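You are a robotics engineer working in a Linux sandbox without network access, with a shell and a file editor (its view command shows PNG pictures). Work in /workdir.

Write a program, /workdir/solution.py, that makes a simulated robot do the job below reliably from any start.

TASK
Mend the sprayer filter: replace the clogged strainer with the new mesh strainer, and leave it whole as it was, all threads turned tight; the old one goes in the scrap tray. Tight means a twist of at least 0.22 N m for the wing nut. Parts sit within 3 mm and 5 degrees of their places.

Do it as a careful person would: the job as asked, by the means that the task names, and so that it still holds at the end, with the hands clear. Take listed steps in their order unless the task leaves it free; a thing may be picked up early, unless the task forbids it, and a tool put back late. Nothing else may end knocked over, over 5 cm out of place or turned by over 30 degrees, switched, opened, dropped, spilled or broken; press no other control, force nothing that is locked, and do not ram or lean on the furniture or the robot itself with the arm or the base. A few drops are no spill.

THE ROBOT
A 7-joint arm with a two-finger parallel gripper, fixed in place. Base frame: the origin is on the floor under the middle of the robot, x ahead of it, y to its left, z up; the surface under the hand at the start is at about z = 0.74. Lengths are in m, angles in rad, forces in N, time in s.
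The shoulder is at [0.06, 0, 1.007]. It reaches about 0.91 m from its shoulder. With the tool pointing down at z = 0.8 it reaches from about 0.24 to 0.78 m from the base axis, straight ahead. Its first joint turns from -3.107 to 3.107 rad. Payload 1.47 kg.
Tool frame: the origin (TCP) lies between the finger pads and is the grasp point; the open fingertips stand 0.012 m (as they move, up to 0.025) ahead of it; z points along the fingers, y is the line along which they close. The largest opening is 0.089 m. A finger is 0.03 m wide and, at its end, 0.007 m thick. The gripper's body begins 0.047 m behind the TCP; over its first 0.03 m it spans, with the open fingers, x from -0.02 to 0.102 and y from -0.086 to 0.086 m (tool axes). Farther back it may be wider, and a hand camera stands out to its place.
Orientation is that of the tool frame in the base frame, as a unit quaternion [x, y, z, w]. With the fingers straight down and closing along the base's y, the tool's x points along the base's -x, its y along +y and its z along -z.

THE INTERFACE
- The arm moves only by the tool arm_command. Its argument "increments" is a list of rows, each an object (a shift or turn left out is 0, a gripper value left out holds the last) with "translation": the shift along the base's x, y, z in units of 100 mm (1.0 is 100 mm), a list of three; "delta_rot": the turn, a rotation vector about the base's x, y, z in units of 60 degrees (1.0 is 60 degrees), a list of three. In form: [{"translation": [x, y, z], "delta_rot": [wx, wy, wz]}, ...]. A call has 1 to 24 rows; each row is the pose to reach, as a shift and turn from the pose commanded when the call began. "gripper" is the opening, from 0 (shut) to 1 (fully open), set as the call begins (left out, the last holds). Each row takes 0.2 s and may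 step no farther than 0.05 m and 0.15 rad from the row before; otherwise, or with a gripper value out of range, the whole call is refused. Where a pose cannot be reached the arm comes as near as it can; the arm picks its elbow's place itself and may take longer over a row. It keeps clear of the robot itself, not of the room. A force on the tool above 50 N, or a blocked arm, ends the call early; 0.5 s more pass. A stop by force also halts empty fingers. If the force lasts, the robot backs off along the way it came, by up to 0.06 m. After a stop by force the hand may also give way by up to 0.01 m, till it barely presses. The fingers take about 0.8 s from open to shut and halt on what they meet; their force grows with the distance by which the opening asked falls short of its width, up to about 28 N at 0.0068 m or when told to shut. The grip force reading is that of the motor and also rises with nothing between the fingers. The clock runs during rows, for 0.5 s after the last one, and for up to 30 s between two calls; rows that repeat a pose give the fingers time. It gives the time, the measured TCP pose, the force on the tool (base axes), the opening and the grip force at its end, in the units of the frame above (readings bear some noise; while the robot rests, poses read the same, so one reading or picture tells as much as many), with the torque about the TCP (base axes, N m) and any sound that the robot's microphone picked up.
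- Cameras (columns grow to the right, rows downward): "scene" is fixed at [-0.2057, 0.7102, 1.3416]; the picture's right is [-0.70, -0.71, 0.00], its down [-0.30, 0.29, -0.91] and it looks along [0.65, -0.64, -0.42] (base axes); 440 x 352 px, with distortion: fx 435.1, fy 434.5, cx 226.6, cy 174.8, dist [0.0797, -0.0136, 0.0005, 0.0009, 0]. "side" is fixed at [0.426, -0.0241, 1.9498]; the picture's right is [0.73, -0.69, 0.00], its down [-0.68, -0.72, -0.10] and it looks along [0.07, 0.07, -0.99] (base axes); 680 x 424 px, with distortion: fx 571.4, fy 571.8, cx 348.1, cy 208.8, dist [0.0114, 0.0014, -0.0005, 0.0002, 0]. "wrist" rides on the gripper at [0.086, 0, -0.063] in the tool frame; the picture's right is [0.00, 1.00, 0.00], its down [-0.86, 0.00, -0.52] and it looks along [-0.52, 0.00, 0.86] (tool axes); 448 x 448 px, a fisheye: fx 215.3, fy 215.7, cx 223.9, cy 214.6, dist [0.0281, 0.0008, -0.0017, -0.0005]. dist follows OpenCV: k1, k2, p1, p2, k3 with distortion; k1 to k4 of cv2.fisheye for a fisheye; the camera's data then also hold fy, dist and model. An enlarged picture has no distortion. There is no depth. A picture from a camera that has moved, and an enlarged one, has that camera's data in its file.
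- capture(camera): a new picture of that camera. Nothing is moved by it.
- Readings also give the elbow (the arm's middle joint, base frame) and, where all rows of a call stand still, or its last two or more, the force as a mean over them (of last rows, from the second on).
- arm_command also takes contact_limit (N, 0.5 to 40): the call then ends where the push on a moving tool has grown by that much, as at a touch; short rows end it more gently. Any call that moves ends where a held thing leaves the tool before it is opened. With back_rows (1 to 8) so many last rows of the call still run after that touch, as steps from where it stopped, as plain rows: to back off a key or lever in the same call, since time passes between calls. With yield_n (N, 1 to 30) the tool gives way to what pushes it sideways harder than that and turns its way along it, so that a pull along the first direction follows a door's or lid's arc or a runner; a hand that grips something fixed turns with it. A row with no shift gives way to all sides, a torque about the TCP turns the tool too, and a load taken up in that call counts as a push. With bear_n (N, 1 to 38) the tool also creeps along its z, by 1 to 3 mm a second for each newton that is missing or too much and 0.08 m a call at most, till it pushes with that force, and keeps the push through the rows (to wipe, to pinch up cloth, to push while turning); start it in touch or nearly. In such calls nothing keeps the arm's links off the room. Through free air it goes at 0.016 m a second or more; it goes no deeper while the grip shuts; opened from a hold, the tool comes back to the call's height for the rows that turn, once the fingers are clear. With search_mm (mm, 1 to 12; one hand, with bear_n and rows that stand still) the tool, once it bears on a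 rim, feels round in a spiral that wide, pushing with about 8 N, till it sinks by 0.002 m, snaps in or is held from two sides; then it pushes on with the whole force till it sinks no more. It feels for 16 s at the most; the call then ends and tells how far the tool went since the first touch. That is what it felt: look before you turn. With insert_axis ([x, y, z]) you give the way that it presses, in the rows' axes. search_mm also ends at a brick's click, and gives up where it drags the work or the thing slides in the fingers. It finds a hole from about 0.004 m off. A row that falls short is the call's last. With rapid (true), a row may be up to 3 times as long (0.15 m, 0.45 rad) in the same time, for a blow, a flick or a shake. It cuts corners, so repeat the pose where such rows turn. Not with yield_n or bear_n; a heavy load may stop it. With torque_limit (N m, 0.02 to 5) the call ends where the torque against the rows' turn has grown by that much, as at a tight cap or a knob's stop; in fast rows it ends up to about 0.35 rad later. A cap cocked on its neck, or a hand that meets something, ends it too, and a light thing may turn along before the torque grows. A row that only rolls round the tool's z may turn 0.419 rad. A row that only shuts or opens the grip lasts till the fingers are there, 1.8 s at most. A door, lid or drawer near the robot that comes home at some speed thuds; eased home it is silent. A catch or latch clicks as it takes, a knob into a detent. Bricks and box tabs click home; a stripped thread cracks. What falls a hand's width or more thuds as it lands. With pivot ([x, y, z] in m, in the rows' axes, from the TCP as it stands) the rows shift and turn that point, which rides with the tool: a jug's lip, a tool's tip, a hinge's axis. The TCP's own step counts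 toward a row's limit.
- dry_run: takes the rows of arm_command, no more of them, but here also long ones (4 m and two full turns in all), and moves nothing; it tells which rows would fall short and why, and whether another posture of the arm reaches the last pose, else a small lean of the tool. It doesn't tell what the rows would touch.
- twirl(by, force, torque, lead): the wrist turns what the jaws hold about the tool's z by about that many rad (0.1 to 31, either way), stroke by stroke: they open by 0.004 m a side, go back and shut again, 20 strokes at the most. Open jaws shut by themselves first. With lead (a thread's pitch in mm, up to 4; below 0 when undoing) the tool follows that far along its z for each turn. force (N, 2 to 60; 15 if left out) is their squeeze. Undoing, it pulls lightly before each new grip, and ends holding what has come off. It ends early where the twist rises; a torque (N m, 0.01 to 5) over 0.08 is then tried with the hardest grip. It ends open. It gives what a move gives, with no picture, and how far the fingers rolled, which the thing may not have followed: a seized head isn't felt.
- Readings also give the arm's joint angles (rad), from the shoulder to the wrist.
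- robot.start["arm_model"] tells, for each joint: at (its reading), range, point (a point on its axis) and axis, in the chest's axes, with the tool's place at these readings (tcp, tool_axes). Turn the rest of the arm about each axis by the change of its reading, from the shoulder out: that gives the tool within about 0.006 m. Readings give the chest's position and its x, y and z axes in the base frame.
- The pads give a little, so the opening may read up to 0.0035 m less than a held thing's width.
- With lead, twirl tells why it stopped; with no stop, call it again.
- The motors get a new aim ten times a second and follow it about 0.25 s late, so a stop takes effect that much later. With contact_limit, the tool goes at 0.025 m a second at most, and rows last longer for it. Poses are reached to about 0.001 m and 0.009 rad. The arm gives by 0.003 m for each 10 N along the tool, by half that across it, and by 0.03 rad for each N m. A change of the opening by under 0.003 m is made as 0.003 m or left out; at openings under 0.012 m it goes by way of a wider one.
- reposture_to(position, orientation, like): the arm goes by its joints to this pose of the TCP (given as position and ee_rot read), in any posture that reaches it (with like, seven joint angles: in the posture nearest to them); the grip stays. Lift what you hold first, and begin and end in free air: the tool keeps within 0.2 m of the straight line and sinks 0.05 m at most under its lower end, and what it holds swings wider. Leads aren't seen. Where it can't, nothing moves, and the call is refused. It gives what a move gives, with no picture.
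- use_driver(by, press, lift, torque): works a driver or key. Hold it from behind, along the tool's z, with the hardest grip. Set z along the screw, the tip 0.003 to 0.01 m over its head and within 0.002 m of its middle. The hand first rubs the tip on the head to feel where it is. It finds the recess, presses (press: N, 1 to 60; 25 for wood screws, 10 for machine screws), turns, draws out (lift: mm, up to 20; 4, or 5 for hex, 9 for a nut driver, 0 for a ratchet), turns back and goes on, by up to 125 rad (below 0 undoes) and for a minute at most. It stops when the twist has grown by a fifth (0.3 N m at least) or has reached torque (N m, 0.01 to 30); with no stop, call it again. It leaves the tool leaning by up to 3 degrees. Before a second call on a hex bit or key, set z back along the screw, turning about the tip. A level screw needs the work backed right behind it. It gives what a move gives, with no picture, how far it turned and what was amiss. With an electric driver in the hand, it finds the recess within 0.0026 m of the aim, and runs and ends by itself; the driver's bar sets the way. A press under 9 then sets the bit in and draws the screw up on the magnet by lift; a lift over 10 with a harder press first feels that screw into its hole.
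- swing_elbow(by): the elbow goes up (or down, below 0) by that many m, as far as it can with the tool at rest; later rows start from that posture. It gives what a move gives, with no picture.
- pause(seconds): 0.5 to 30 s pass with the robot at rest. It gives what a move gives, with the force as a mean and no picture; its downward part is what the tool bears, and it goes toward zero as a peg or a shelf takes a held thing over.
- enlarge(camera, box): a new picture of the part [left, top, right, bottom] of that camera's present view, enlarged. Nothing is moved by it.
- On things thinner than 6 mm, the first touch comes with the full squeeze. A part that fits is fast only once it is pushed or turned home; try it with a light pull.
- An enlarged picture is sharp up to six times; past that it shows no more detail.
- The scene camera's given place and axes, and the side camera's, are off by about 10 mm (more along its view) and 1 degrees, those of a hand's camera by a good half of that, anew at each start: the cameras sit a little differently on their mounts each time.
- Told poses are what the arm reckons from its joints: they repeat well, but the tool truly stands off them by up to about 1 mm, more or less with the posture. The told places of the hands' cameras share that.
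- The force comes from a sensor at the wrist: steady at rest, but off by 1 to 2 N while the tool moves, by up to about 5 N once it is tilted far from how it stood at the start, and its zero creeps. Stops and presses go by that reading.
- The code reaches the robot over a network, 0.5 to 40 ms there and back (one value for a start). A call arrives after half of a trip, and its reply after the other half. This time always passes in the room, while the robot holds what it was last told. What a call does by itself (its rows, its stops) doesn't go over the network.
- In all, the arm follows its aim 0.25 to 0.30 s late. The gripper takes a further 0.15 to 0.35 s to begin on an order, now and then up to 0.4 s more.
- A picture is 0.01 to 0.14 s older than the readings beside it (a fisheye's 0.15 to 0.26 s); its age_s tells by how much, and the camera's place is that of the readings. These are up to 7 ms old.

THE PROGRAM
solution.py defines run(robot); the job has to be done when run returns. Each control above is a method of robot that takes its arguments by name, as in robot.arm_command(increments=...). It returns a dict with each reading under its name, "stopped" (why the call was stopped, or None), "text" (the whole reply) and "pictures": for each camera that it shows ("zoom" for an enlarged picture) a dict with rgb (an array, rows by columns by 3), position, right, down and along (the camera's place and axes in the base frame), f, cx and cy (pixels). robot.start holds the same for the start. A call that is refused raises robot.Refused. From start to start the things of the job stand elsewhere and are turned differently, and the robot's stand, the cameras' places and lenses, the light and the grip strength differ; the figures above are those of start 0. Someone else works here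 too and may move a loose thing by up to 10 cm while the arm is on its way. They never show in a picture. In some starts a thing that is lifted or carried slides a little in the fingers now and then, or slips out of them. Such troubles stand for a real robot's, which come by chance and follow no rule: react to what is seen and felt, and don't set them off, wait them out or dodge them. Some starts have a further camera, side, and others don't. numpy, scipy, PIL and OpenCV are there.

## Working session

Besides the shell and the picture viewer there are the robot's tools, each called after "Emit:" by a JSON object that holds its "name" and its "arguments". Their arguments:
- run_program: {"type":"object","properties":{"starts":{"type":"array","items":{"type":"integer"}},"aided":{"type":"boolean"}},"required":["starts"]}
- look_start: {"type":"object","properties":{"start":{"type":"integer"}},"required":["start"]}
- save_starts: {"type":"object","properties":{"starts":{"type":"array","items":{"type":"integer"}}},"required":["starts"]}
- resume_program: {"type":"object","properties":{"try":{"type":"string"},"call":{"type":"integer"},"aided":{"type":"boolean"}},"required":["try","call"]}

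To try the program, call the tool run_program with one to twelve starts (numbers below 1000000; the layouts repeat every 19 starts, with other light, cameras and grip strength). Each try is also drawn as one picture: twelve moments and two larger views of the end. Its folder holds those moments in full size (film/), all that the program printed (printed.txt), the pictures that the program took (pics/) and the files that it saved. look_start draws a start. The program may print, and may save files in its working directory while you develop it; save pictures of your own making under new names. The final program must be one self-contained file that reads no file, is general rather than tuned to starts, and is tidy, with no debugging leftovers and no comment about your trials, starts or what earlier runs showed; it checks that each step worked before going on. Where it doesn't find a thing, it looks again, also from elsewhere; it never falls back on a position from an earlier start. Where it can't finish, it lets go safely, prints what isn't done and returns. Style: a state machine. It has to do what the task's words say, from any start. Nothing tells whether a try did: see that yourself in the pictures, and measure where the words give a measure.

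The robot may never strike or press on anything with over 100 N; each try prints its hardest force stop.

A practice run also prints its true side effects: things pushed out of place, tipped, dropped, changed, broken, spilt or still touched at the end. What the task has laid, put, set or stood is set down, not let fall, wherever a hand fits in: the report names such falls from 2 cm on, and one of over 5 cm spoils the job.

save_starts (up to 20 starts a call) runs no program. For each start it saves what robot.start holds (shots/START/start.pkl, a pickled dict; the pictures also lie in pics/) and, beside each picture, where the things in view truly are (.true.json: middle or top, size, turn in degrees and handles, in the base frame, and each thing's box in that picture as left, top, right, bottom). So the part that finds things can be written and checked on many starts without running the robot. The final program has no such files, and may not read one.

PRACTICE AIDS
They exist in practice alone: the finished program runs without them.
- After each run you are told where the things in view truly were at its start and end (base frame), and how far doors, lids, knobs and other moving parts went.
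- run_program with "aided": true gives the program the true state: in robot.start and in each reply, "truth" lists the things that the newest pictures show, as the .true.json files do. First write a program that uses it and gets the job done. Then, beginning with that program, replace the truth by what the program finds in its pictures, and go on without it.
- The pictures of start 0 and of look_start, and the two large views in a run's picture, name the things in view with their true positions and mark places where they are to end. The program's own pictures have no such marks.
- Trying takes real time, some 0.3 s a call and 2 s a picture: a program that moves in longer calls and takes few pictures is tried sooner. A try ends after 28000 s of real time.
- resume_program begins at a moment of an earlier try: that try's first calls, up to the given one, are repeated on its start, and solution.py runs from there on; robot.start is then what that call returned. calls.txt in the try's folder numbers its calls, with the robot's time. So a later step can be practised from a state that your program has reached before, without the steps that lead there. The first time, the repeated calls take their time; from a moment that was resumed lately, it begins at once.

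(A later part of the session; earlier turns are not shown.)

```bash
cd /workdir && ls . dev src && wc -l src/*.py && cat dev/build.sh && cat dev/drop.py
```

```text
.:
dev
pics
runs
shots
solution.py
src
start0

dev:
a.png
base.py
build.sh
cal.pkl
cal2.pkl
drop.py
e1.py
e2.py
e3.py
e4.py
e5.py
e6.py
e7.py
e8.py
e9.py
ed.py
ev.sh
geo.py
log.py
mont.py
mount0.pkl
pic.py
runview.py
s.png
show.sh
src_023
src_026
t1.py
t10.py
t11.py
t12.py
t13.py
t14.py
t15.py
t2.py
t3.py
t4.py
t5.py
t6.py
t7.py
t8.py
t9.py
w.png

src:
00_head.py
10_geometry.py
20_shapes.py
30_view.py
35_search.py
37_kinds.py
40_arm.py
50_bench.py
55_scene.py
60_job.py
   18 src/00_head.py
  205 src/10_geometry.py
   67 src/20_shapes.py
  224 src/30_view.py
  195 src/35_search.py
   35 src/37_kinds.py
  186 src/40_arm.py
   97 src/50_bench.py
  344 src/55_scene.py
  579 src/60_job.py
 1950 total
#!/bin/bash
cd /workdir
python3 - "$@" <<'PY'
import sys,glob
files=sys.argv[1:] or sorted(glob.glob('src/*.py'))
parts=[open(f).read().strip('\n') for f in files]
open('solution.py','w').write(parts[0]+'\n\n'+'\n\n\n'.join(parts[1:])+'\n')
PY
python3 -c "import ast;ast.parse(open('/workdir/solution.py').read())" && wc -l solution.py
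# practice only: lets parts fall on purpose
_rng=np.random.default_rng()
_JOB=[None]; _plan={'left':None,'n':collections.Counter()}
DROP_KINDS=None; DROP_CHANCE=0.4; DROP_MAX=1; DROP_TILT=0.0; DROP_RANGE=(0.02,0.25)
def _lift(self,go,*a):
    _JOB[0]=self; k=self.part
    _plan['left']=None
    if (DROP_KINDS is None or k.kind.name in DROP_KINDS) and _plan['n'][k]<DROP_MAX and _rng.random()<DROP_CHANCE and lean_of(self.arm.pose)<0.3:
        _plan['left']=_rng.uniform(*DROP_RANGE)
    return go()
_wrap(Job,'lift',_lift)
def _follow(self,go,poses,**options):
    if not self.load or _plan['left'] is None or 'contact_limit' in options or not poses: return go()
    last=self.aim
    for i,p in enumerate(poses):
        _plan['left']-=np.linalg.norm(p.p-last.p); last=p
        if _plan['left']<0: break
    else: return go()
    _plan['left']=None; job=_JOB[0]; _plan['n'][job.part]+=1
    self.follow(poses[:i+1],**options)
    here=self.aim
    if DROP_TILT and not np.linalg.norm((here.p-job.scene.base.p)[:2])<0.09 and (here@job.hold).p[2]>0.78:
        self.move(here@Pose(R=about_y(_rng.uniform(0.5,1)*DROP_TILT)))
    print('  DROP',job.part.kind.name,_P(self.pose@job.hold),'#%d'%self.robot.n)
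    self.grip(self.width+0.012); self.move(here.shifted(0.03*UP)); self.grip(0)
    raise Slipped
_wrap(Arm,'follow',_follow)
```

```bash
cd /workdir && cat src/00_head.py src/10_geometry.py src/20_shapes.py src/30_view.py
```

```text
"""Mends the sprayer filter: takes it apart, scraps the clogged strainer, fits the new one, closes it.

The parts are known by their shapes and colours. Their places are found by fitting these shapes to the
hand camera's pictures, before every grip and again while they are held. The job itself is the state
machine in class Job.
"""
import collections
import copy
import enum
import functools
import math

import cv2
import numpy as np
from scipy import ndimage
from scipy.spatial import ConvexHull
from scipy.spatial.transform import Rotation

# ---------------------------------------------------------------- geometry

UP = np.array([0.0, 0.0, 1.0])
MM = 0.001


def unit(v):
    return v / (np.linalg.norm(v, axis=-1, keepdims=True) + 1e-12)


def wrap(angle, period=2 * math.pi):
    return (angle + period / 2) % period - period / 2


def turn(vector):
    return Rotation.from_rotvec(vector).as_matrix()


def about_x(angle):
    return turn([angle, 0, 0])


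def about_y(angle):
    return turn([0, angle, 0])


def about_z(angle):
    return turn([0, 0, angle])


class Pose:
    """A rigid placement: x -> R x + p."""

    def __init__(self, p=(0, 0, 0), R=None):
        self.p = np.array(p, float)
        self.R = np.eye(3) if R is None else np.array(R, float)

    def __matmul__(self, other):
        return Pose(self.R @ other.p + self.p, self.R @ other.R)

    def __call__(self, points):
        return np.asarray(points) @ self.R.T + self.p

    def inverse(self):
        return Pose(-self.R.T @ self.p, self.R.T)

    def shifted(self, shift):
        return Pose(self.p + shift, self.R)

    def nudged(self, step):
        """Shifted by step[:3] and turned about its own origin by step[3:], in the outer axes."""
        return Pose(self.p + step[:3], turn(step[3:]) @ self.R)

    @property
    def yaw(self):
        return math.atan2(self.R[1, 0], self.R[0, 0])

    @property
    def tilt(self):
        return angle_between(self.R[:, 2], UP)


def apart(one, other, distance, angle):
    """Whether two poses differ by more than a distance or an angle."""
    return np.linalg.norm(one.p - other.p) > distance or Rotation.from_matrix(one.R @ other.R.T).magnitude() > angle


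def far_from(point, others, distance=0.015):
    return all(np.linalg.norm(point - other) > distance for other in others)


def angle_between(one, other):
    return math.acos(np.clip(unit(one) @ unit(other), -1, 1))


def righting(axis, tilt):
    """The least turn that brings an axis to a tilt from the vertical."""
    return turn(unit(np.cross(axis, UP)) * (angle_between(axis, UP) - tilt))


class Solid:
    """A convex solid: its corners, face planes and edges with the normals on their two sides."""

    def __init__(self, corners, colour=None):
        self.corners = np.array(corners, float)
        self.colour = colour
        hull = ConvexHull(self.corners)
        self.planes = np.unique(hull.equations.round(7), axis=0)
        self.triangles, self.normals = self.corners[hull.simplices], hull.equations[:, :3]
        self.edges = []
        for face, (simplex, neighbours) in enumerate(zip(hull.simplices, hull.neighbors)):
            for k, other in enumerate(neighbours):
                one, two = hull.equations[face, :3], hull.equations[other, :3]
                if other > face and one @ two < 0.99999:
                    ends = self.corners[np.delete(simplex, k)]
                    self.edges.append((ends[0], ends[1], one, two, one @ two < 0.6))

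    def scatter(self, density):
        """Points strewn over the faces, so many to the square metre, and their normals."""
        first, second, third = self.triangles.transpose(1, 0, 2)
        areas = np.linalg.norm(np.cross(second - first, third - first), axis=1) / 2
        chance = np.random.default_rng(0)
        faces = chance.choice(len(areas), math.ceil(areas.sum() * density), p=areas / areas.sum())
        shares = chance.dirichlet([1, 1, 1], len(faces))
        return (self.triangles[faces] * shares[..., None]).sum(axis=1), self.normals[faces]

    def hides(self, points, eye):
        """Which points have this solid between them and the eye."""
        height = points @ self.planes[:, :3].T + self.planes[:, 3] + 0.25 * MM
        rate = (eye - points) @ self.planes[:, :3].T
        with np.errstate(divide="ignore", invalid="ignore"):
            crossing = -height / rate
        enter = np.where(rate < 0, crossing, 0).max(axis=1)
        leave = np.where(rate >= 0, crossing, 1).min(axis=1)
        return enter < leave

    def distance(self, points):
        """A lower bound of the points' distance from the solid; below zero inside it."""
        return (points @ self.planes[:, :3].T + self.planes[:, 3]).max(axis=1)


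def circle(radius, z, x=0.0, y=0.0, count=32):
    angles = np.arange(count) * 2 * math.pi / count
    return MM * np.column_stack([x + radius * np.cos(angles), y + radius * np.sin(angles), np.full(count, z)])


def lathe(profile, colour=None, x=0.0, y=0.0):
    """A turned solid from (radius, z) pairs in mm."""
    return Solid(np.vstack([circle(radius, z, x, y) for radius, z in profile]), colour)


def block(xs, ys, zs, colour=None):
    """A box from its limits in mm."""
    return Solid([(x * MM, y * MM, z * MM) for x in xs for y in ys for z in zs], colour)


class Shape:
    """Solids with rims (radius, z, x, y, facing) drawn on them, and points along all their edges."""

    def __init__(self, solids, rims=(), spacing=1.5):
        self.solids, self.rims = list(solids), list(rims)
        self.corners = np.vstack([solid.corners for solid in self.solids])
        edges = [edge for solid in self.solids for edge in solid.edges]
        for radius, z, x, y, facing in rims:
            ring = circle(radius, z, x, y)
            edges += [(a, b, facing * UP, facing * UP, True) for a, b in zip(ring, np.roll(ring, 1, axis=0))]
        samples = []
        for a, b, one, two, sharp in edges:
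            count = max(1, round(np.linalg.norm(b - a) / (spacing * MM)))
            along = unit(b - a)
            samples += [(*(a + (b - a) * (k + 0.5) / count), *along, *one, *two, sharp) for k in range(count)]
        table = np.array(samples, float)
        self.points, self.tangents = table[:, 0:3], table[:, 3:6]
        self.sides = table[:, 6:9], table[:, 9:12]
        self.sharp = table[:, 12] > 0

    def hides(self, points, eye):
        hidden = np.zeros(len(points), bool)
        for solid in self.solids:
            hidden |= solid.hides(points, eye)
        return hidden

    def distance(self, points):
        return np.min([solid.distance(points) for solid in self.solids], axis=0)

    def sinks_into(self, pose, other, place):
        """How deep its edges at a pose reach into another shape at a place."""
        return -other.distance((place.inverse() @ pose)(self.points)).min()

    def hidden(self, points, pose, eye, covers):
        """Which of its own points are behind the shape itself or one of the covers (shape, pose)."""
        hidden = self.hides(points, pose.inverse()(eye))
        for shape, place in covers:
            back = place.inverse()
            hidden |= shape.hides(back(pose(points)), back(eye))
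        return hidden

    def outline(self, pose, eye, covers=()):
        """The edge points (own frame) and tangents that show from the eye."""
        one, two = (((pose.inverse()(eye) - self.points) * side).sum(axis=1) > 0 for side in self.sides)
        chosen = np.flatnonzero((one ^ two) | (self.sharp & one))
        chosen = chosen[~self.hidden(self.points[chosen], pose, eye, covers)]
        return self.points[chosen], self.tangents[chosen]

    def paint(self):
        """Points on the coloured faces but not in their holes, with their normals and colours."""
        solids = [solid for solid in self.solids if solid.colour]
        density = 900 / np.ptp(self.corners, axis=0).max() ** 2 / len(solids) ** 0.5
        strewn = [solid.scatter(density) for solid in solids]
        points, normals = (np.vstack(column) for column in zip(*strewn))
        colours = np.concatenate([[solid.colour] * len(spots) for solid, (spots, _) in zip(solids, strewn)])
        keep = np.ones(len(points), bool)
        for radius, z, x, y, _ in self.rims:
            offset = points / MM - [x, y, z]
            keep &= (np.hypot(offset[:, 0], offset[:, 1]) > radius) | (np.abs(offset[:, 2]) > 0.5)
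        return points[keep], normals[keep], colours[keep]

    def skin(self, pose, eye, covers=()):
        """The painted points (own frame) that face the eye, and their colours."""
        points, normals, colours = self.paint
        chosen = np.flatnonzero((unit(pose.inverse()(eye) - points) * normals).sum(axis=1) > 0.4)
        chosen = chosen[::len(chosen) // 150 + 1]
        chosen = chosen[~self.hidden(points[chosen], pose, eye, covers)]
        return points[chosen], colours[chosen]
# ---------------------------------------------------------------- shapes (mm, origin at the foot)

STUD = 48
STUD_TOP = 182.5 * MM
BAR_TOP = 166 * MM


def wing(side):
    profile = [(6.6, 11.6), (9.0, 1.0), (18.8, 9.8), (20.4, 22.8), (18.0, 24.6), (12.2, 25.4)]
    return Solid([(side * x * MM, y * MM, z * MM) for x, z in profile for y in (-2.1, 2.1)], "brass")


def strainer_shape(ring_colour, mesh_colour):
    return Shape([lathe([(14, 0), (14, 7.2)], ring_colour), lathe([(14, 68.8), (14, 76)], ring_colour),
                  lathe([(13.4, 7.2), (13.4, 68.8)], mesh_colour)], [(10.5, 76, 0, 0, 1), (10.5, 0, 0, 0, -1)])


def tray_shape():
    corners = [circle(11, z, x, y, 16) for x in (-74, 74) for y in (-54, 54) for z in (0, 40)]
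    return Shape([Solid(np.vstack(corners), "red")], spacing=4)


NUT = Shape([lathe([(9.2, 0), (9.2, 11.6)], "brass"), wing(1), wing(-1)],
            [(4.3, 11.6, 0, 0, 1), (4.3, 0, 0, 0, -1)], spacing=1)
BAR = Shape([block((-64, 64), (-13, 13), (0, 12), "green")],
            [(4.85, z, x, 0, facing) for x in (-STUD, STUD) for z, facing in ((12, 1), (0, -1))])
HOUSING = Shape([lathe([(25.2, 0), (25.2, 104.6)]), lathe([(25.2, 104.6), (24.1, 106.8), (21.5, 108)], "steel")],
                [(24.1, 106.8, 0, 0, 1), (22.4, 0, 0, 0, -1)], spacing=2)
STOPPER = Shape([lathe([(9, 0), (10.3, 2), (10.3, 8)], "black"), lathe([(15, 8), (15, 11)], "black"),
                 lathe([(8.9, 11), (8.9, 23.8), (7.7, 25)], "black")], spacing=1)
NEW_STRAINER = strainer_shape("blue", None)
OLD_STRAINER = strainer_shape("beige", "beige")
TRAY = tray_shape()
TRAY_WALLS = Shape([*(block((x, x + 6), (-65, 65), (0, 40)) for x in (-85, 79)),
                    *(block((-85, 85), (y, y + 6), (0, 40)) for y in (-65, 59)),
                    block((-85, 85), (-65, 65), (0, 3))], spacing=20)

SCREW_RIMS = [(3.9, 5.3, x, y, 1) for x in (-86, 86) for y in (-46, 46)]
BODY_SOLIDS = [block((-99, 99), (-59, 59), (0, 5), "green"), block((-62.5, 62.5), (-34, 34), (5, 46)),
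               *(lathe([(4, 46), (4, 180.8), (2.95, 182.3)], x=x) for x in (-STUD, STUD))]
HOSE_TAILS = [block((-74, 74), (-10, 10), (15, 35)), block((-95, 95), (-6, 6), (19, 31))]
SPIGOT = [lathe([(21.4, 46), (21.4, 52)]), lathe([(9.3, 52), (9.3, 96), (5.5, 101)])]
BARE_FILTER = Shape([*BODY_SOLIDS, *HOSE_TAILS, *SPIGOT], spacing=10)
CLOSED_FILTER = Shape([*BODY_SOLIDS, lathe([(25.2, 46), (25.2, 150.6), (24.1, 152.8), (21.5, 154)]),
                       block((-64, 64), (-13, 13), (154, 166), "green")], SCREW_RIMS, spacing=2)


def fingertip(opening):
    """How far the fingertips stand ahead of the TCP; they swing back as they open."""
    return MM * np.interp(opening / MM, [0, 19, 28, 40, 51, 70, 89], [24.2, 25.1, 24.8, 24.1, 22.5, 18.6, 12.2])


@functools.cache
def finger_shape(opening):
    """Pads, links and palm in the tool frame."""
    tip, half = fingertip(opening) / MM, opening / MM / 2
    pad = [(half, tip), (half + 7, tip), (half, tip - 40), (half + 14, tip - 40)]
    link = [(half + 3, tip - 36), (half + 20, tip - 36), (10, -47), (46 + 0.85 * half, -47), (46 + 0.85 * half, -72)]
    solids = [Solid([(x * MM, side * y * MM, z * MM) for y, z in profile for x in (-15, 15)])
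              for profile in (pad, link) for side in (-1, 1)]
    palm = [(x * a * MM, y * MM, z * MM) for a, z in ((21, -47), (40, -100)) for x in (-1, 1) for y in (-43, 43)]
    return Shape([*solids, Solid(palm)], spacing=8)


HAND_BODY = Shape([block((38, 102), (-24, 24), (-100, -53)), block((-58, -20), (-23, 23), (-120, -78)),
                   block((-42, 42), (-45, 45), (-290, -100))], spacing=12)
WRIST_JOINTS = Shape([lathe([(125, -300), (125, -200)]), lathe([(80, -300), (80, -200)])], spacing=25)
# ---------------------------------------------------------------- pictures and edge fitting


class Calibration:
    """The hand camera's true pose in its told frame, and the table's colour as it sees it."""

    def __init__(self):
        self.mount = Pose()
        self.wood = np.zeros(3)


class View:
    """One picture, its camera's told pose, and the (shape, pose) that may stand in front of things."""

    def __init__(self, picture, told, calibration, covers=()):
        self.rgb = np.asarray(picture["rgb"], np.float32)
        self.size = np.array(self.rgb.shape[1::-1])
        self.told, self.calibration = told, calibration
        self.focal = np.array([picture["f"], picture.get("fy", picture["f"])], float)
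        self.centre = np.array([picture["cx"], picture["cy"]], float)
        self.fisheye = picture["dist"] if picture.get("model") == "fisheye" else None
        self.covers = list(covers)
        self.tones = cv2.GaussianBlur(16 * np.sqrt(self.rgb + 4), (0, 0), 0.7)

    @property
    def camera(self):
        return self.told @ self.calibration.mount

    def seen_from(self, frame):
        """The same picture with its camera and covers told in another frame."""
        view = copy.copy(self)
        view.told = frame.inverse() @ self.told
        view.covers = [(shape, frame.inverse() @ pose) for shape, pose in self.covers]
        return view

    def coarse(self, point, step):
        """The picture shrunk, if need be, till so many metres at a point are three pixels."""
        scale = 3 * np.linalg.norm(point - self.camera.p) / (step * self.focal[0])
        if self.fisheye is not None or scale >= 1:
            return self
        rgb = cv2.resize(self.rgb, None, fx=scale, fy=scale, interpolation=cv2.INTER_AREA)
        picture = dict(zip(("f", "fy", "cx", "cy"), scale * np.array([*self.focal, *self.centre])), rgb=rgb)
        return View(picture, self.told, self.calibration, self.covers)

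    def reaches(self, point, error):
        """Shrinking search widths (pixels) for edges that may be off by so many metres at a point."""
        widest = max(5.0, error * self.focal[0] / np.linalg.norm(point - self.camera.p))
        return [round(reach) for reach in np.geomspace(widest, 3, 4)]

    def project(self, points, mount=None):
        local = (self.told @ (mount or self.calibration.mount)).inverse()(points)
        if self.fisheye is None:
            flat = local[..., :2] / np.maximum(local[..., 2:], 1e-3)
        else:
            aside = np.hypot(local[..., 0], local[..., 1])[..., None] + 1e-9
            angle = np.minimum(np.arctan2(aside, local[..., 2:]), 1.5)
            flat = local[..., :2] / aside * angle * np.polyval([*self.fisheye[::-1], 1], angle ** 2)
        return flat * self.focal + self.centre - 0.5

    def ground(self, pixel, z):
        """Where a pixel's ray comes down to height z; far off if it does not."""
        flat = (np.asarray(pixel) + 0.5 - self.centre) / self.focal
        if self.fisheye is not None:
            bent = angle = np.linalg.norm(flat)
            for _ in range(4):
                angle = bent / np.polyval([*self.fisheye[::-1], 1], angle ** 2)
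            flat = unit(flat) * math.tan(min(angle, 1.5))
        ray = self.camera.R @ [*flat, 1.0]
        return self.camera.p + ray * (z - self.camera.p[2]) / min(ray[2], -1e-3)

    def inside(self, pixels, margin=0):
        inside = ((pixels >= margin) & (pixels <= self.size - 1 - margin)).all(axis=-1)
        if self.fisheye is not None:
            inside &= np.linalg.norm((pixels - self.centre) / self.focal, axis=-1) < 1.11
        return inside

    def cells(self, pixels):
        """Row and column indices of the nearest pixels."""
        whole = np.clip(np.rint(pixels), 0, self.size - 1).astype(int)
        return whole[..., 1], whole[..., 0]

    def silhouette(self, shape, pose, grow=0):
        mask = np.zeros(self.rgb.shape[:2], np.uint8)
        for solid in shape.solids:
            corners = np.clip(self.project(pose(solid.corners)), -3000, 3000)
            cv2.fillConvexPoly(mask, cv2.convexHull(np.rint(corners).astype(np.int32)), 1)
        return cv2.dilate(mask, np.ones((2 * grow + 1, 2 * grow + 1), np.uint8)) > 0

    def unobstructed(self):
        columns, rows = np.meshgrid(*(np.arange(n) for n in self.size))
        mask = self.inside(np.dstack([columns, rows]), 1)
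        for shape, pose in self.covers:
            mask &= ~self.silhouette(shape, pose, 3)
        return mask

    def chroma(self):
        """Red against green, blue against green, and brightness, all as logarithms."""
        red, green, blue = np.log(cv2.GaussianBlur(self.rgb, (0, 0), 0.9) + 6).transpose(2, 0, 1)
        return np.dstack([red - green, blue - green, (red + green + blue) / 3])

    def colours(self):
        """Masks of the colours that matter. They are judged against the table's, which undoes any cast."""
        red, blue, light = (self.chroma - self.calibration.wood).transpose(2, 0, 1)
        warm, purple = (red - blue) / 2, red + blue
        grey = (warm < -0.09) & (np.abs(purple) < 0.12)
        masks = {"wood": (warm > -0.095) & (warm < 0.17) & (purple > -0.04) & (purple < 0.08) & (light > -1.1),
                 "green": (red < -0.15) & (purple < -0.12) & (blue > -0.3),
                 "red": (red > 0.22) & (blue > 0.0),
                 "blue": (blue > 0.28) & (red < -0.1),
                 "brass": (blue < -0.25) & (purple < -0.22) & (red > -0.22),
                 "black": (grey & (light < -0.2)) | ((light < -1.25) & (np.abs(purple) < 0.2)),
                 "steel": grey & (light > -0.45),
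                 "beige": (warm < -0.035) & (warm > -0.2) & (purple < -0.02) & (purple > -0.14) & (light > -0.7)}
        return {name: mask & self.unobstructed for name, mask in masks.items()}

    def edge_maps(self):
        """For eight directions of the normal: how surely an edge runs within two pixels."""
        across, down = (cv2.Sobel(self.tones, cv2.CV_32F, *order) / 8 for order in ((1, 0), (0, 1)))
        slopes = np.array([np.linalg.norm(across * math.cos(a) + down * math.sin(a), axis=2)
                           for a in np.arange(8) * math.pi / 8])
        sure = trust(slopes) * (slopes / (slopes.max(axis=0) + 1e-6)) ** 4
        return np.array([cv2.blur(cv2.dilate(layer, np.ones((3, 3), np.uint8)), (3, 3)) for layer in sure])

    def edge_pixels(self, points, tangents, mount=None):
        """Pixels of edge points, and the edges' normals in the picture."""
        pixels = self.project(points, mount)
        along = unit(self.project(points + 1e-4 * tangents, mount) - pixels)
        return pixels, along[:, ::-1] * [-1, 1]

    def steps(self, pixels, normals, reach, keep=4):
        """Offsets and strengths of the strongest colour steps across each edge, within reach pixels."""
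        offsets = np.arange(-reach - 1, reach + 1.25, 0.5)
        profile = 0
        for aside in (-1.5, 0, 1.5):
            spots = (pixels + aside * normals[:, ::-1] * [1, -1])[:, None] + offsets[:, None] * normals[:, None]
            profile = profile + cv2.remap(self.tones, spots.astype(np.float32), None, cv2.INTER_LINEAR,
                                          borderMode=cv2.BORDER_REPLICATE) / 3
        slope = np.linalg.norm(2 * ndimage.gaussian_filter1d(profile, 1.2, axis=1, order=1), axis=2)
        before, here, after = slope[:, :-2], slope[:, 1:-1], slope[:, 2:]
        peaks = np.where((here > before) & (here >= after), here, 0)
        exact = offsets[1:-1] + 0.25 * (before - after) / np.minimum(before - 2 * here + after, -1e-6)
        best = np.argsort(-peaks, axis=1)[:, :keep]
        strength = np.take_along_axis(peaks, best, axis=1)
        return np.where(strength > 0, np.take_along_axis(exact, best, axis=1), 0), strength


def trust(strength):
    """How surely a colour step of this strength is an edge and not grain."""
    return strength ** 3 / (strength ** 3 + 5.0 ** 3)


def table_colour(view, centre):
    """The median chroma of the warm-coloured table round a point."""
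    reach = np.linspace(-0.3, 0.3, 60)
    pixels = view.project(centre + np.array([(x, y, 0) for x in reach for y in reach]))
    cells = view.cells(pixels[view.inside(pixels)])
    samples = view.chroma[cells][view.unobstructed[cells]]
    red, blue = samples[:, 0], samples[:, 1]
    warm = samples[(red - blue > 0.27) & (np.abs(red + blue) < 0.2)]
    return np.median(warm if len(warm) > 0.15 * len(samples) else samples, axis=0)


class Fit:
    """A fitted pose, the camera's mount, and the share of the shape's outline that the pictures bear out."""

    def __init__(self, pose, mount, support):
        self.pose, self.mount, self.support = pose, mount, support
        self.quality = support


def fit_shape(shape, pose, views, freedom, reaches=(10, 5, 3), mount_freedom=None, covers=(), pivot=np.zeros(3)):
    """Moves the shape till its edges lie on the pictures' edges.

    freedom holds the likely errors of the pose: three shifts and three turns about the pivot (own frame).
    With mount_freedom the camera's mount is fitted too.
    """
    scale = np.array([*freedom, *(np.zeros(6) if mount_freedom is None else mount_freedom)], float)
    free = np.flatnonzero(scale > 0)
    mount0 = views[0].calibration.mount

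    def unpack(x):
        step = np.zeros(12)
        step[free] = x * scale[free]
        return (pose @ Pose(pivot)).nudged(step[:6]) @ Pose(-pivot), mount0.nudged(step[6:])

    x, support = np.zeros(len(free)), 0.0
    for reach in reaches:
        here, mount = unpack(x)
        rows, offsets, strengths = [], [], []
        nearby = [unpack(x + 0.01 * row) for row in np.eye(len(x))]
        for view in views:
            points, tangents = shape.outline(here, (view.told @ mount).p, [*view.covers, *covers])
            pixels, normals = view.edge_pixels(here(points), tangents @ here.R.T, mount)
            seen = view.inside(pixels, 3)
            if seen.sum() < 5:
                continue
            points, pixels, normals = points[seen], pixels[seen], normals[seen]
            columns = [((view.project(there(points), other) - pixels) * normals).sum(axis=1) / 0.01
                       for there, other in nearby]
            offset, strength = view.steps(pixels, normals, reach)
            rows.append(np.column_stack(columns))
            offsets.append(offset)
            strengths.append(strength)
        if not rows:
            return Fit(here, mount, 0.0)
        rows, offsets, strengths = np.vstack(rows), np.vstack(offsets), np.vstack(strengths)
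        sure = trust(strengths)
        merit = sure * np.sqrt(strengths / (strengths.max(axis=1, keepdims=True) + 1e-9))
        step = np.zeros(len(x))
        for blur in np.geomspace(reach / 2, max(0.7, reach / 6), 8):
            misses = offsets - (rows @ step)[:, None]
            weights = merit * np.exp(-0.5 * (misses / blur) ** 2)
            weights /= weights.sum(axis=1, keepdims=True) + 0.25
            weights /= 6 * blur ** 2
            normal = rows.T @ (rows * weights.sum(axis=1)[:, None]) + np.eye(len(x))
            step += np.linalg.solve(normal, rows.T @ (weights * misses).sum(axis=1) - x - step)
        x += step
        misses = offsets - (rows @ step)[:, None]
        support = float((sure * np.exp(-0.5 * (misses / 1.5) ** 2)).max(axis=1).mean())
    return Fit(*unpack(x), support)
```

```bash
cd /workdir && cat src/35_search.py src/37_kinds.py src/40_arm.py
```

```text
# ---------------------------------------------------------------- searching for things

FAINT, SEEN, SURE = 0.33, 0.4, 0.5
PADS = np.array([0, 0, 0.018])


def thinned(*columns, count=70):
    picks = np.unique(np.linspace(0, len(columns[0]) - 1, count).astype(int)) if len(columns[0]) else []
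    return [column[picks] for column in columns]


def grid(xs, ys, zs):
    return np.array([(x, y, z) for x in xs for y in ys for z in zs], float)


def colour_match(shape, pose, view, shifts=np.zeros((1, 3)), covers=()):
    """For each shift: how many of the shape's painted points show their colour, and how many show at all."""
    points, colours = shape.skin(pose, view.camera.p, covers)
    pixels = view.project(pose(points) + shifts[:, None])
    rows, columns = view.cells(pixels)
    seen = view.unobstructed[rows, columns] & view.inside(pixels)
    matches = np.zeros(len(shifts))
    for colour in set(colours):
        matches += (view.colours[colour][rows, columns] & seen & (colours == colour)).sum(axis=1)
    return matches, seen.sum(axis=1)


def colour_share(shape, pose, views, covers=()):
    """How much of the shape's paint shows its colour; a half if next to none of it is in sight."""
    matches, seen = np.sum([colour_match(shape, pose, view, covers=covers) for view in views], axis=0)
    return float((matches[0] + 1.5) / (seen[0] + 3))


def likeness(shape, pose, view, shifts):
    """A quick score, by edges and colour, of the shape standing at each shift from the pose."""
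    points, tangents = thinned(*shape.outline(pose, view.camera.p))
    _, normals = view.edge_pixels(pose(points), tangents @ pose.R.T)
    directions = np.rint(np.arctan2(normals[:, 1], normals[:, 0]) / (math.pi / 8)).astype(int) % 8
    pixels = view.project(pose(points) + shifts[:, None])
    rows, columns = view.cells(pixels)
    seen = view.unobstructed[rows, columns] & view.inside(pixels)
    edges = np.where(seen, view.edge_maps[directions, rows, columns], 0.15).mean(axis=1)
    matches, seen = colour_match(shape, pose, view, shifts)
    return edges * (0.25 + (matches + 2) / (seen + 5))


def likeliest(shape, poses, views, shifts, count):
    """The best few of the poses, each at its best shift."""
    ranked = []
    for pose in poses:
        scores = sum(likeness(shape, pose, view, shifts) for view in views)
        ranked.append((scores.max(), pose.shifted(shifts[scores.argmax()])))
    return [pose for _, pose in sorted(ranked, key=lambda entry: -entry[0])[:count]]


def blobs(view, colour, area, z):
    """The middles, at height z, of the patches of a colour that are about as large as the given area."""
    mask = cv2.morphologyEx(view.colours[colour].astype(np.uint8), cv2.MORPH_CLOSE, np.ones((3, 3), np.uint8))
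    _, _, sizes, centres = cv2.connectedComponentsWithStats(mask)
    for size, centre in zip(sizes[1:, cv2.CC_STAT_AREA], centres[1:]):
        point = view.ground(centre, z)
        expected = area * (view.focal[0] / np.linalg.norm(point - view.camera.p)) ** 2
        if max(4, 0.12 * expected) < size < 6 * expected:
            yield point, centre


class Kind:
    """A sort of thing: its shape, the ways it can rest, and the colour patches that give it away.

    patches are the middles of those patches (mm, own frame), area their size (mm²), period the turn about
    its own axis after which it looks the same (0 for round things), and tilts those it can rest at (degrees).
    """

    def __init__(self, name, shape, colour, patches, area, period, tilts=(0,)):
        self.name, self.shape, self.colour, self.period = name, shape, colour, period
        self.patches, self.area = np.array(patches) * MM, area * MM ** 2
        self.tilts = np.radians(tilts)
        self.height = shape.corners[:, 2].max()
        self.middle = UP * self.height / 2
        self.size = np.ptp(shape.corners, axis=0).max()

    def resting(self, rotation, level):
        """The pose so turned, with its middle over the origin and its lowest corner at the level."""
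        return Pose([*-(rotation @ self.middle)[:2], level - (self.shape.corners @ rotation[2]).min()], rotation)

    def nearest_tilt(self, pose):
        return self.tilts[np.abs(self.tilts - pose.tilt).argmin()]

    def settled(self, pose, tilt, level):
        """The pose rocked to a tilt and set on a level."""
        rotation = righting(pose.R[:, 2], tilt) @ pose.R
        return Pose([*pose.p[:2], self.resting(rotation, level).p[2]], rotation)

    def attitudes(self):
        step = 0.13 if self.size > 0.11 else 0.22
        for tilt in self.tilts:
            span = 2 * math.pi if math.sin(tilt) > 0.1 else self.period
            yield from (about_z(yaw) @ about_x(tilt) for yaw in np.arange(0, span + 1e-6, step))


def guesses(kind, view, centre, level):
    """The likeliest resting poses of a thing that has one of its patches at a pixel."""
    reach = np.linspace(-1, 1, 9) * min(0.2 * kind.size, 1.3 * math.sqrt(kind.area))
    rests = [kind.resting(rotation, level) for rotation in kind.attitudes()]
    poses = [rest.shifted(view.ground(centre, patch[2]) - patch) for rest in rests for patch in rest(kind.patches)]
    return likeliest(kind.shape, poses, [view], grid(reach, reach, [0]), 4)


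def spins(kind, pose, span):
    """The pose turned about its own axis by up to span, unless the thing is round or the fingers square it."""
    angles = np.arange(-span, span + 0.01, 0.125) if kind.shape is NUT else [0]
    return [pose @ Pose(R=about_z(angle)) for angle in angles]


def aligned(kind, pose, view, span):
    """The likeliest of those turns, within a few millimetres of the pose."""
    steps = np.array([-2, 0, 2]) * MM
    coarse = view.coarse(pose(kind.middle), 2 * MM)
    turned, = likeliest(kind.shape, spins(kind, pose, span), [coarse], grid(steps, steps, steps), 1)
    return Pose(pose.p, turned.R)


def share_in_sight(shape, pose, views, covers):
    """How much of a shape's outline is not behind the covers."""
    visible, whole = (sum(len(shape.outline(pose, view.camera.p, hiding)[0]) for view in views)
                      for hiding in (covers, ()))
    return visible / max(whole, 1)


def rated(fit, shape, views, covers=()):
    """The fit with a quality that also counts its colour, and how much of it there is to be seen."""
    colour = min(1.0, 0.2 + colour_share(shape, fit.pose, views, covers) / 0.7)
    fit.quality = fit.support * colour * min(1.0, 2 * share_in_sight(shape, fit.pose, views, covers))
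    return fit


def refine(kind, pose, views, error=0.0, loose=False, covers=()):
    """Fits a thing from a guess, turning it about its middle. A loose fit frees its height and tilt too."""
    turns = 0.15 if kind.period or abs(pose.R[2, 2]) < 0.95 else 0.0
    freedom = [0.006, 0.006, 0.004 if loose else 0.0004, *[0.15 if loose else 0.0] * 2, turns]
    reaches = views[0].reaches(pose(kind.middle), error) if error else (6, 3, 2)
    fit = fit_shape(kind.shape, pose, views, freedom, reaches, covers=covers, pivot=kind.middle)
    return rated(fit, kind.shape, views, covers)


def best_of(fits):
    return max(filter(None, fits), key=lambda fit: fit.quality, default=None)


def search(kind, views, level, remoteness, credible=lambda fit: True, covers=()):
    """The first sure fit of a thing resting at a level, or else the best faint one.

    Patches of its colour are tried in the order of their remoteness, and not at all if that is over 1.
    """
    height = level + kind.patches[:, 2].mean()
    patches = [(remoteness(point), view, centre)
               for view in views for point, centre in blobs(view, kind.colour, kind.area, height)]
    best = None
    for _, view, centre in sorted((patch for patch in patches if patch[0] < 1), key=lambda patch: patch[0])[:20]:
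        fits = [refine(kind, pose, views, covers=covers) for pose in guesses(kind, view, centre, level)]
        best = best_of([best, *(fit for fit in fits if fit.quality > FAINT and credible(fit))])
        if best and best.quality > SURE:
            break
    return best


def around(centre, radius):
    """A remoteness that grows to 1 at a radius from a centre."""
    return lambda point: np.linalg.norm((point - centre)[:2]) / radius


def examine(kind, pose, views, covers):
    """Settles from close-ups how a thing rests that is known to be about at a pose."""
    middle = pose(kind.middle)
    level = pose(kind.shape.corners)[:, 2].min()
    rests = [kind.resting(rotation, level).shifted(middle * [1, 1, 0]) for rotation in kind.attitudes()]
    steps = np.linspace(-9, 9, 7) * MM
    coarse = [view.coarse(middle, 2.5 * MM) for view in views]
    poses = [pose, *likeliest(kind.shape, rests, coarse, grid(steps, steps, steps[1::2] / 1.5), 5)]
    views = [view.coarse(middle, kind.size / 45) for view in views]
    return best_of(refine(kind, guess, views, 4 * MM, True, covers) for guess in poses)


def in_hand(kind, hold, view):
    """Fits a held part (tool frame) where it should be, or else wherever it has slid or swung to."""
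    swung = [Pose(PADS, about_y(pitch)) @ pose.shifted(-PADS)
             for pose in spins(kind, hold, 0.5)[::2] for pitch in np.linspace(-0.6, 0.6, 15)]
    shifts = grid(np.arange(-12, 13, 2), [0], np.arange(-6, 37, 2)) * MM
    poses = [aligned(kind, hold, view, 0.5), *likeliest(kind.shape, swung, [view.coarse(PADS, 2 * MM)], shifts, 5)]
    freedom = [0.004, 0.0003, 0.004, 0.005, 0.08, 0.1 if kind.shape is NUT else 0]
    reaches = view.reaches(PADS, 3 * MM)
    firm, *others = (rated(fit_shape(kind.shape, pose, [view], freedom, reaches, pivot=pose.inverse()(PADS)),
                           kind.shape, [view]) for pose in poses)
    moved = best_of(others)
    return moved if moved.quality > firm.quality + 0.06 else firm
class Grip:
    """How a part is taken (mm): how far along it, and how wide it is there.

    For a standing part, along is the TCP's place. For a lying one it is the place that the pads meet, and
    depth how far under the part's axis they reach.
    """

    def __init__(self, along, width, depth=0):
        self.along, self.width, self.depth = along * MM, width * MM, depth * MM


class PartKind(Kind):
    """A kind of loose part, its grips from the top and from the side, and the tilt from which it rights itself."""

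    def __init__(self, *kind, top, side, steady, reversible=False):
        super().__init__(*kind)
        self.top, self.side, self.steady, self.reversible = top, side, steady, reversible
        self.reversal = Pose(UP * self.height, about_x(math.pi))


STRAINER_HANDLING = {"top": Grip(84, 28), "side": Grip(54, 27, 12), "steady": 0.15, "reversible": True}
FILTER = Kind("filter", CLOSED_FILTER, "green", [(0, 0, 30)], 9000, math.pi)
SCRAP_TRAY = Kind("scrap tray", TRAY, "red", [(0, 0, 25)], 22000, math.pi)
MESH_STRAINER = PartKind("mesh strainer", NEW_STRAINER, "blue", [(0, 0, 73), (0, 0, 3)], 400, 0, (0, 90),
                         **STRAINER_HANDLING)
CLOGGED_STRAINER = PartKind("clogged strainer", OLD_STRAINER, "beige", [(0, 0, 73), (0, 0, 38)], 900, 0, (0, 90),
                            **STRAINER_HANDLING)
STRAINER_STOPPER = PartKind("stopper", STOPPER, "black", [(0, 0, 14)], 700, 0, (0, 51, 116, 180),
                            top=Grip(38, 17.8), side=Grip(9.5, 30, 11), steady=0.4)
FILTER_HOUSING = PartKind("housing", HOUSING, "steel", [(0, 0, 107), (0, 0, 54)], 1700, 0, (0, 90, 180),
                          top=Grip(98, 50.7), side=Grip(80, 50.7, 15), steady=0.15)
CLAMP_BAR = PartKind("clamp bar", BAR, "green", [(0, 0, 10)], 3300, math.pi, (0, 90),
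                     top=Grip(26.8, 26), side=Grip(6, 12, -4), steady=0.9, reversible=True)
WING_NUT = PartKind("wing nut", NUT, "brass", [(0, 0, 12)], 520, math.pi, (0, 90, 117),
                    top=Grip(27.5, 18.5), side=Grip(20, 39.5, 8), steady=0.55)
# ---------------------------------------------------------------- the arm

SHOULDER = np.array([0.06, 0.0, 1.007])
FULL_OPENING = 0.0888
FINGERS_DOWN = np.diag([1.0, -1.0, -1.0])
UPPER_ARM, FOREARM = 0.298, 0.351
WRIST_RANGE = 2.8


def azimuth(point):
    return math.atan2(point[1] - SHOULDER[1], point[0] - SHOULDER[0])


def radius_of(points):
    return np.linalg.norm((np.asarray(points) - SHOULDER)[..., :2], axis=-1)


def at_polar(radius, angle, z):
    return np.array([SHOULDER[0] + radius * math.cos(angle), SHOULDER[1] + radius * math.sin(angle), z])


def tool_pose(position, heading, pitch=0.0, roll=0.0):
    """Fingers down, the camera's side toward heading; a positive pitch raises the camera's side."""
    return Pose(position, about_z(heading) @ FINGERS_DOWN @ about_y(pitch) @ about_x(roll))


def swing_of(tool):
    """How far the wrist is rolled from the middle of its range."""
    return wrap(tool.yaw - azimuth(tool.p))


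def lean_of(tool):
    return math.pi - tool.tilt


def in_reach(tool, spare=0.012):
    """Whether the arm gets to a tool pose with its elbow up, and its wrist neither flipped nor wound up."""
    axis = tool.R[:, 2]
    forearm = flange = tool.p - 0.247 * axis - SHOULDER
    for _ in range(3):
        offset = unit(forearm - (forearm @ axis) * axis)
        wrist = flange - 0.076 * offset
        span = np.linalg.norm(wrist)
        if not 0.16 < span < UPPER_ARM + FOREARM - spare:
            return False
        bend = math.acos((span ** 2 + FOREARM ** 2 - UPPER_ARM ** 2) / (2 * span * FOREARM))
        forearm = turn(unit(np.cross(UP, wrist)) * (bend + 0.22)) @ wrist / span
    bent_down = np.cross(forearm, axis) @ unit(np.cross(UP, wrist))
    return bent_down > 0.05 and radius_of(tool.p) > 0.22 and angle_between(offset, tool.R[:, 0]) <= WRIST_RANGE


def arc(start, goal):
    """Tool poses from start to goal, round the shoulder and within the wrist's range. Long turns are made upright."""
    def coordinates(tool):
        _, pitch, roll = Rotation.from_matrix(tool.R @ FINGERS_DOWN).as_euler("ZYX")
        return np.array([radius_of(tool.p), azimuth(tool.p), tool.p[2], swing_of(tool), -pitch, roll])

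    def leg(first, last):
        change = last - first
        length = math.hypot(change[0], change[1] * max(first[0], last[0]), change[2])
        count = math.ceil(max(length / 0.035, (abs(change[1] + change[3]) + np.abs(change[4:]).sum()) / 0.14, 1))
        return [tool_pose(at_polar(*c[:3]), c[1] + c[3], c[4], c[5]) for c in np.linspace(first, last, count + 1)[1:]]

    ends = [coordinates(start), coordinates(goal)]
    far = abs(ends[1][3] - ends[0][3]) > 0.3
    upright = [np.array([min(end[0], 0.65), *end[1:4], 0, 0]) for end in ends if far and np.abs(end[4:]).sum() > 0.25]
    stations = [ends[0], *upright, ends[1]]
    return [tool for first, last in zip(stations, stations[1:]) for tool in leg(first, last)]


def line(start, goal, step=0.035):
    """Tool poses along the straight way from start to goal."""
    change = np.concatenate([goal.p - start.p, Rotation.from_matrix(goal.R @ start.R.T).as_rotvec()])
    count = math.ceil(max(np.linalg.norm(change[:3]) / step, np.linalg.norm(change[3:]) / 0.145, 1))
    return [start.nudged(change * k / count) for k in range(1, count + 1)]


def rows_for(start, poses):
    return [{"translation": ((pose.p - start.p) / 0.1).tolist(),
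             "delta_rot": (Rotation.from_matrix(pose.R @ start.R.T).as_rotvec() / (math.pi / 3)).tolist()}
            for pose in poses]


class Slipped(Exception):
    """The held part has left the fingers."""


class Arm:
    """The robot's calls in terms of poses.

    aim is the commanded tool pose, pose the measured one, and load the width of what is being carried.
    """

    def __init__(self, robot):
        self.robot = robot
        self.calibration = Calibration()
        self.load = None
        self.note(robot.start)
        self.aim = self.pose
        self.lens = robot.start["pictures"].get("wrist") or robot.capture(camera="wrist")["pictures"]["wrist"]
        axes = Rotation.from_matrix(np.column_stack([self.lens[key] for key in ("right", "down", "along")]))
        self.eye = self.pose.inverse() @ Pose(self.lens["position"], axes.as_matrix())

    def note(self, reply):
        self.pose = Pose(reply["position"], Rotation.from_quat(reply["ee_rot"]).as_matrix())
        self.force = np.array(reply.get("mean force", reply["force"]), float)
        self.torque = np.array(reply["torque"], float)
        self.width = reply["grip_width"]
        self.flipped = reply["joint angles"][5] < 0
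        self.stopped = reply.get("stopped") or next((key for key in reply if key.startswith("out of reach")), None)
        self.resting = False
        if self.stopped:
            self.aim = self.pose
        if self.load and (self.width < self.load - 5 * MM or "left" in (self.stopped or "")):
            self.load = None
            raise Slipped

    def follow(self, poses, **options):
        """Goes through the poses; tells whether it got to the last without a stop."""
        for first in range(0, len(poses), 21):
            batch = poses[first:first + 21]
            rows = rows_for(self.aim, batch)
            self.aim = batch[-1]
            self.note(self.robot.arm_command(increments=rows, **options))
            if self.stopped:
                return False
        return True

    def move(self, goal, step=0.035, **options):
        return self.follow(line(self.aim, goal, step), **options)

    def shift(self, shift, step=0.035, **options):
        return self.move(self.aim.shifted(shift), step, **options)

    def roll(self, angle, rise=0.0, step=0.395, **options):
        """Rolls the upright tool about its axis, anticlockwise from above, by less than a full turn."""
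        count = math.ceil(abs(angle) / step)
        rows = [{"translation": [0, 0, rise * k / count / 0.1], "delta_rot": [0, 0, angle * k / count / (math.pi / 3)]}
                for k in range(1, count + 1)]
        self.aim = self.aim.nudged(np.array([0, 0, rise, 0, 0, angle]))
        self.note(self.robot.arm_command(increments=rows, **options))
        return not self.stopped

    def settle(self, goal):
        """Goes to a goal in free air, and takes out any drift between the aim and the measured pose."""
        if apart(self.aim, goal, 0.2 * MM, 0.003):
            self.move(goal)
        if not self.stopped and apart(self.pose, goal, 1.3 * MM, 0.013):
            self.aim = self.pose
            self.move(goal)

    def grip(self, opening):
        self.load = None
        self.follow([self.aim], gripper=float(np.clip(opening / FULL_OPENING, 0, 1)))

    def rest(self):
        if not self.resting:
            self.note(self.robot.pause(seconds=0.5))
            self.resting = True

    def unwind(self, goal):
        """Goes to a pose in free air by the joints, into the posture with the elbow up."""
        like = [azimuth(goal.p), -0.2, 0.0, 1.6, 0.0, 1.8, -swing_of(goal)]
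        quaternion = Rotation.from_matrix(goal.R).as_quat().tolist()
        reply = self.robot.reposture_to(position=goal.p.tolist(), orientation=quaternion, like=like)
        self.aim = goal
        self.note(reply)

    def view(self, picture):
        fingers = finger_shape(round(self.width, 3)), self.pose
        return View(picture, self.pose @ self.eye, self.calibration, [fingers])

    def photo(self):
        self.rest()
        return self.view(self.robot.capture(camera="wrist")["pictures"]["wrist"])

    def close_up(self, points, margin=1.25):
        """An enlarged picture of the given points."""
        self.rest()
        wide = self.view(self.lens)
        pixels = wide.project(points)
        low, high = pixels.min(axis=0), pixels.max(axis=0)
        half = np.clip((high - low).max() / 2 * margin, 38, 125)
        centre = np.clip((low + high) / 2, half + 20, wide.size - half - 20)
        box = [int(v) for v in (*(centre - half), *(centre + half))]
        return self.view(self.robot.enlarge(camera="wrist", box=box)["pictures"]["zoom"])
```

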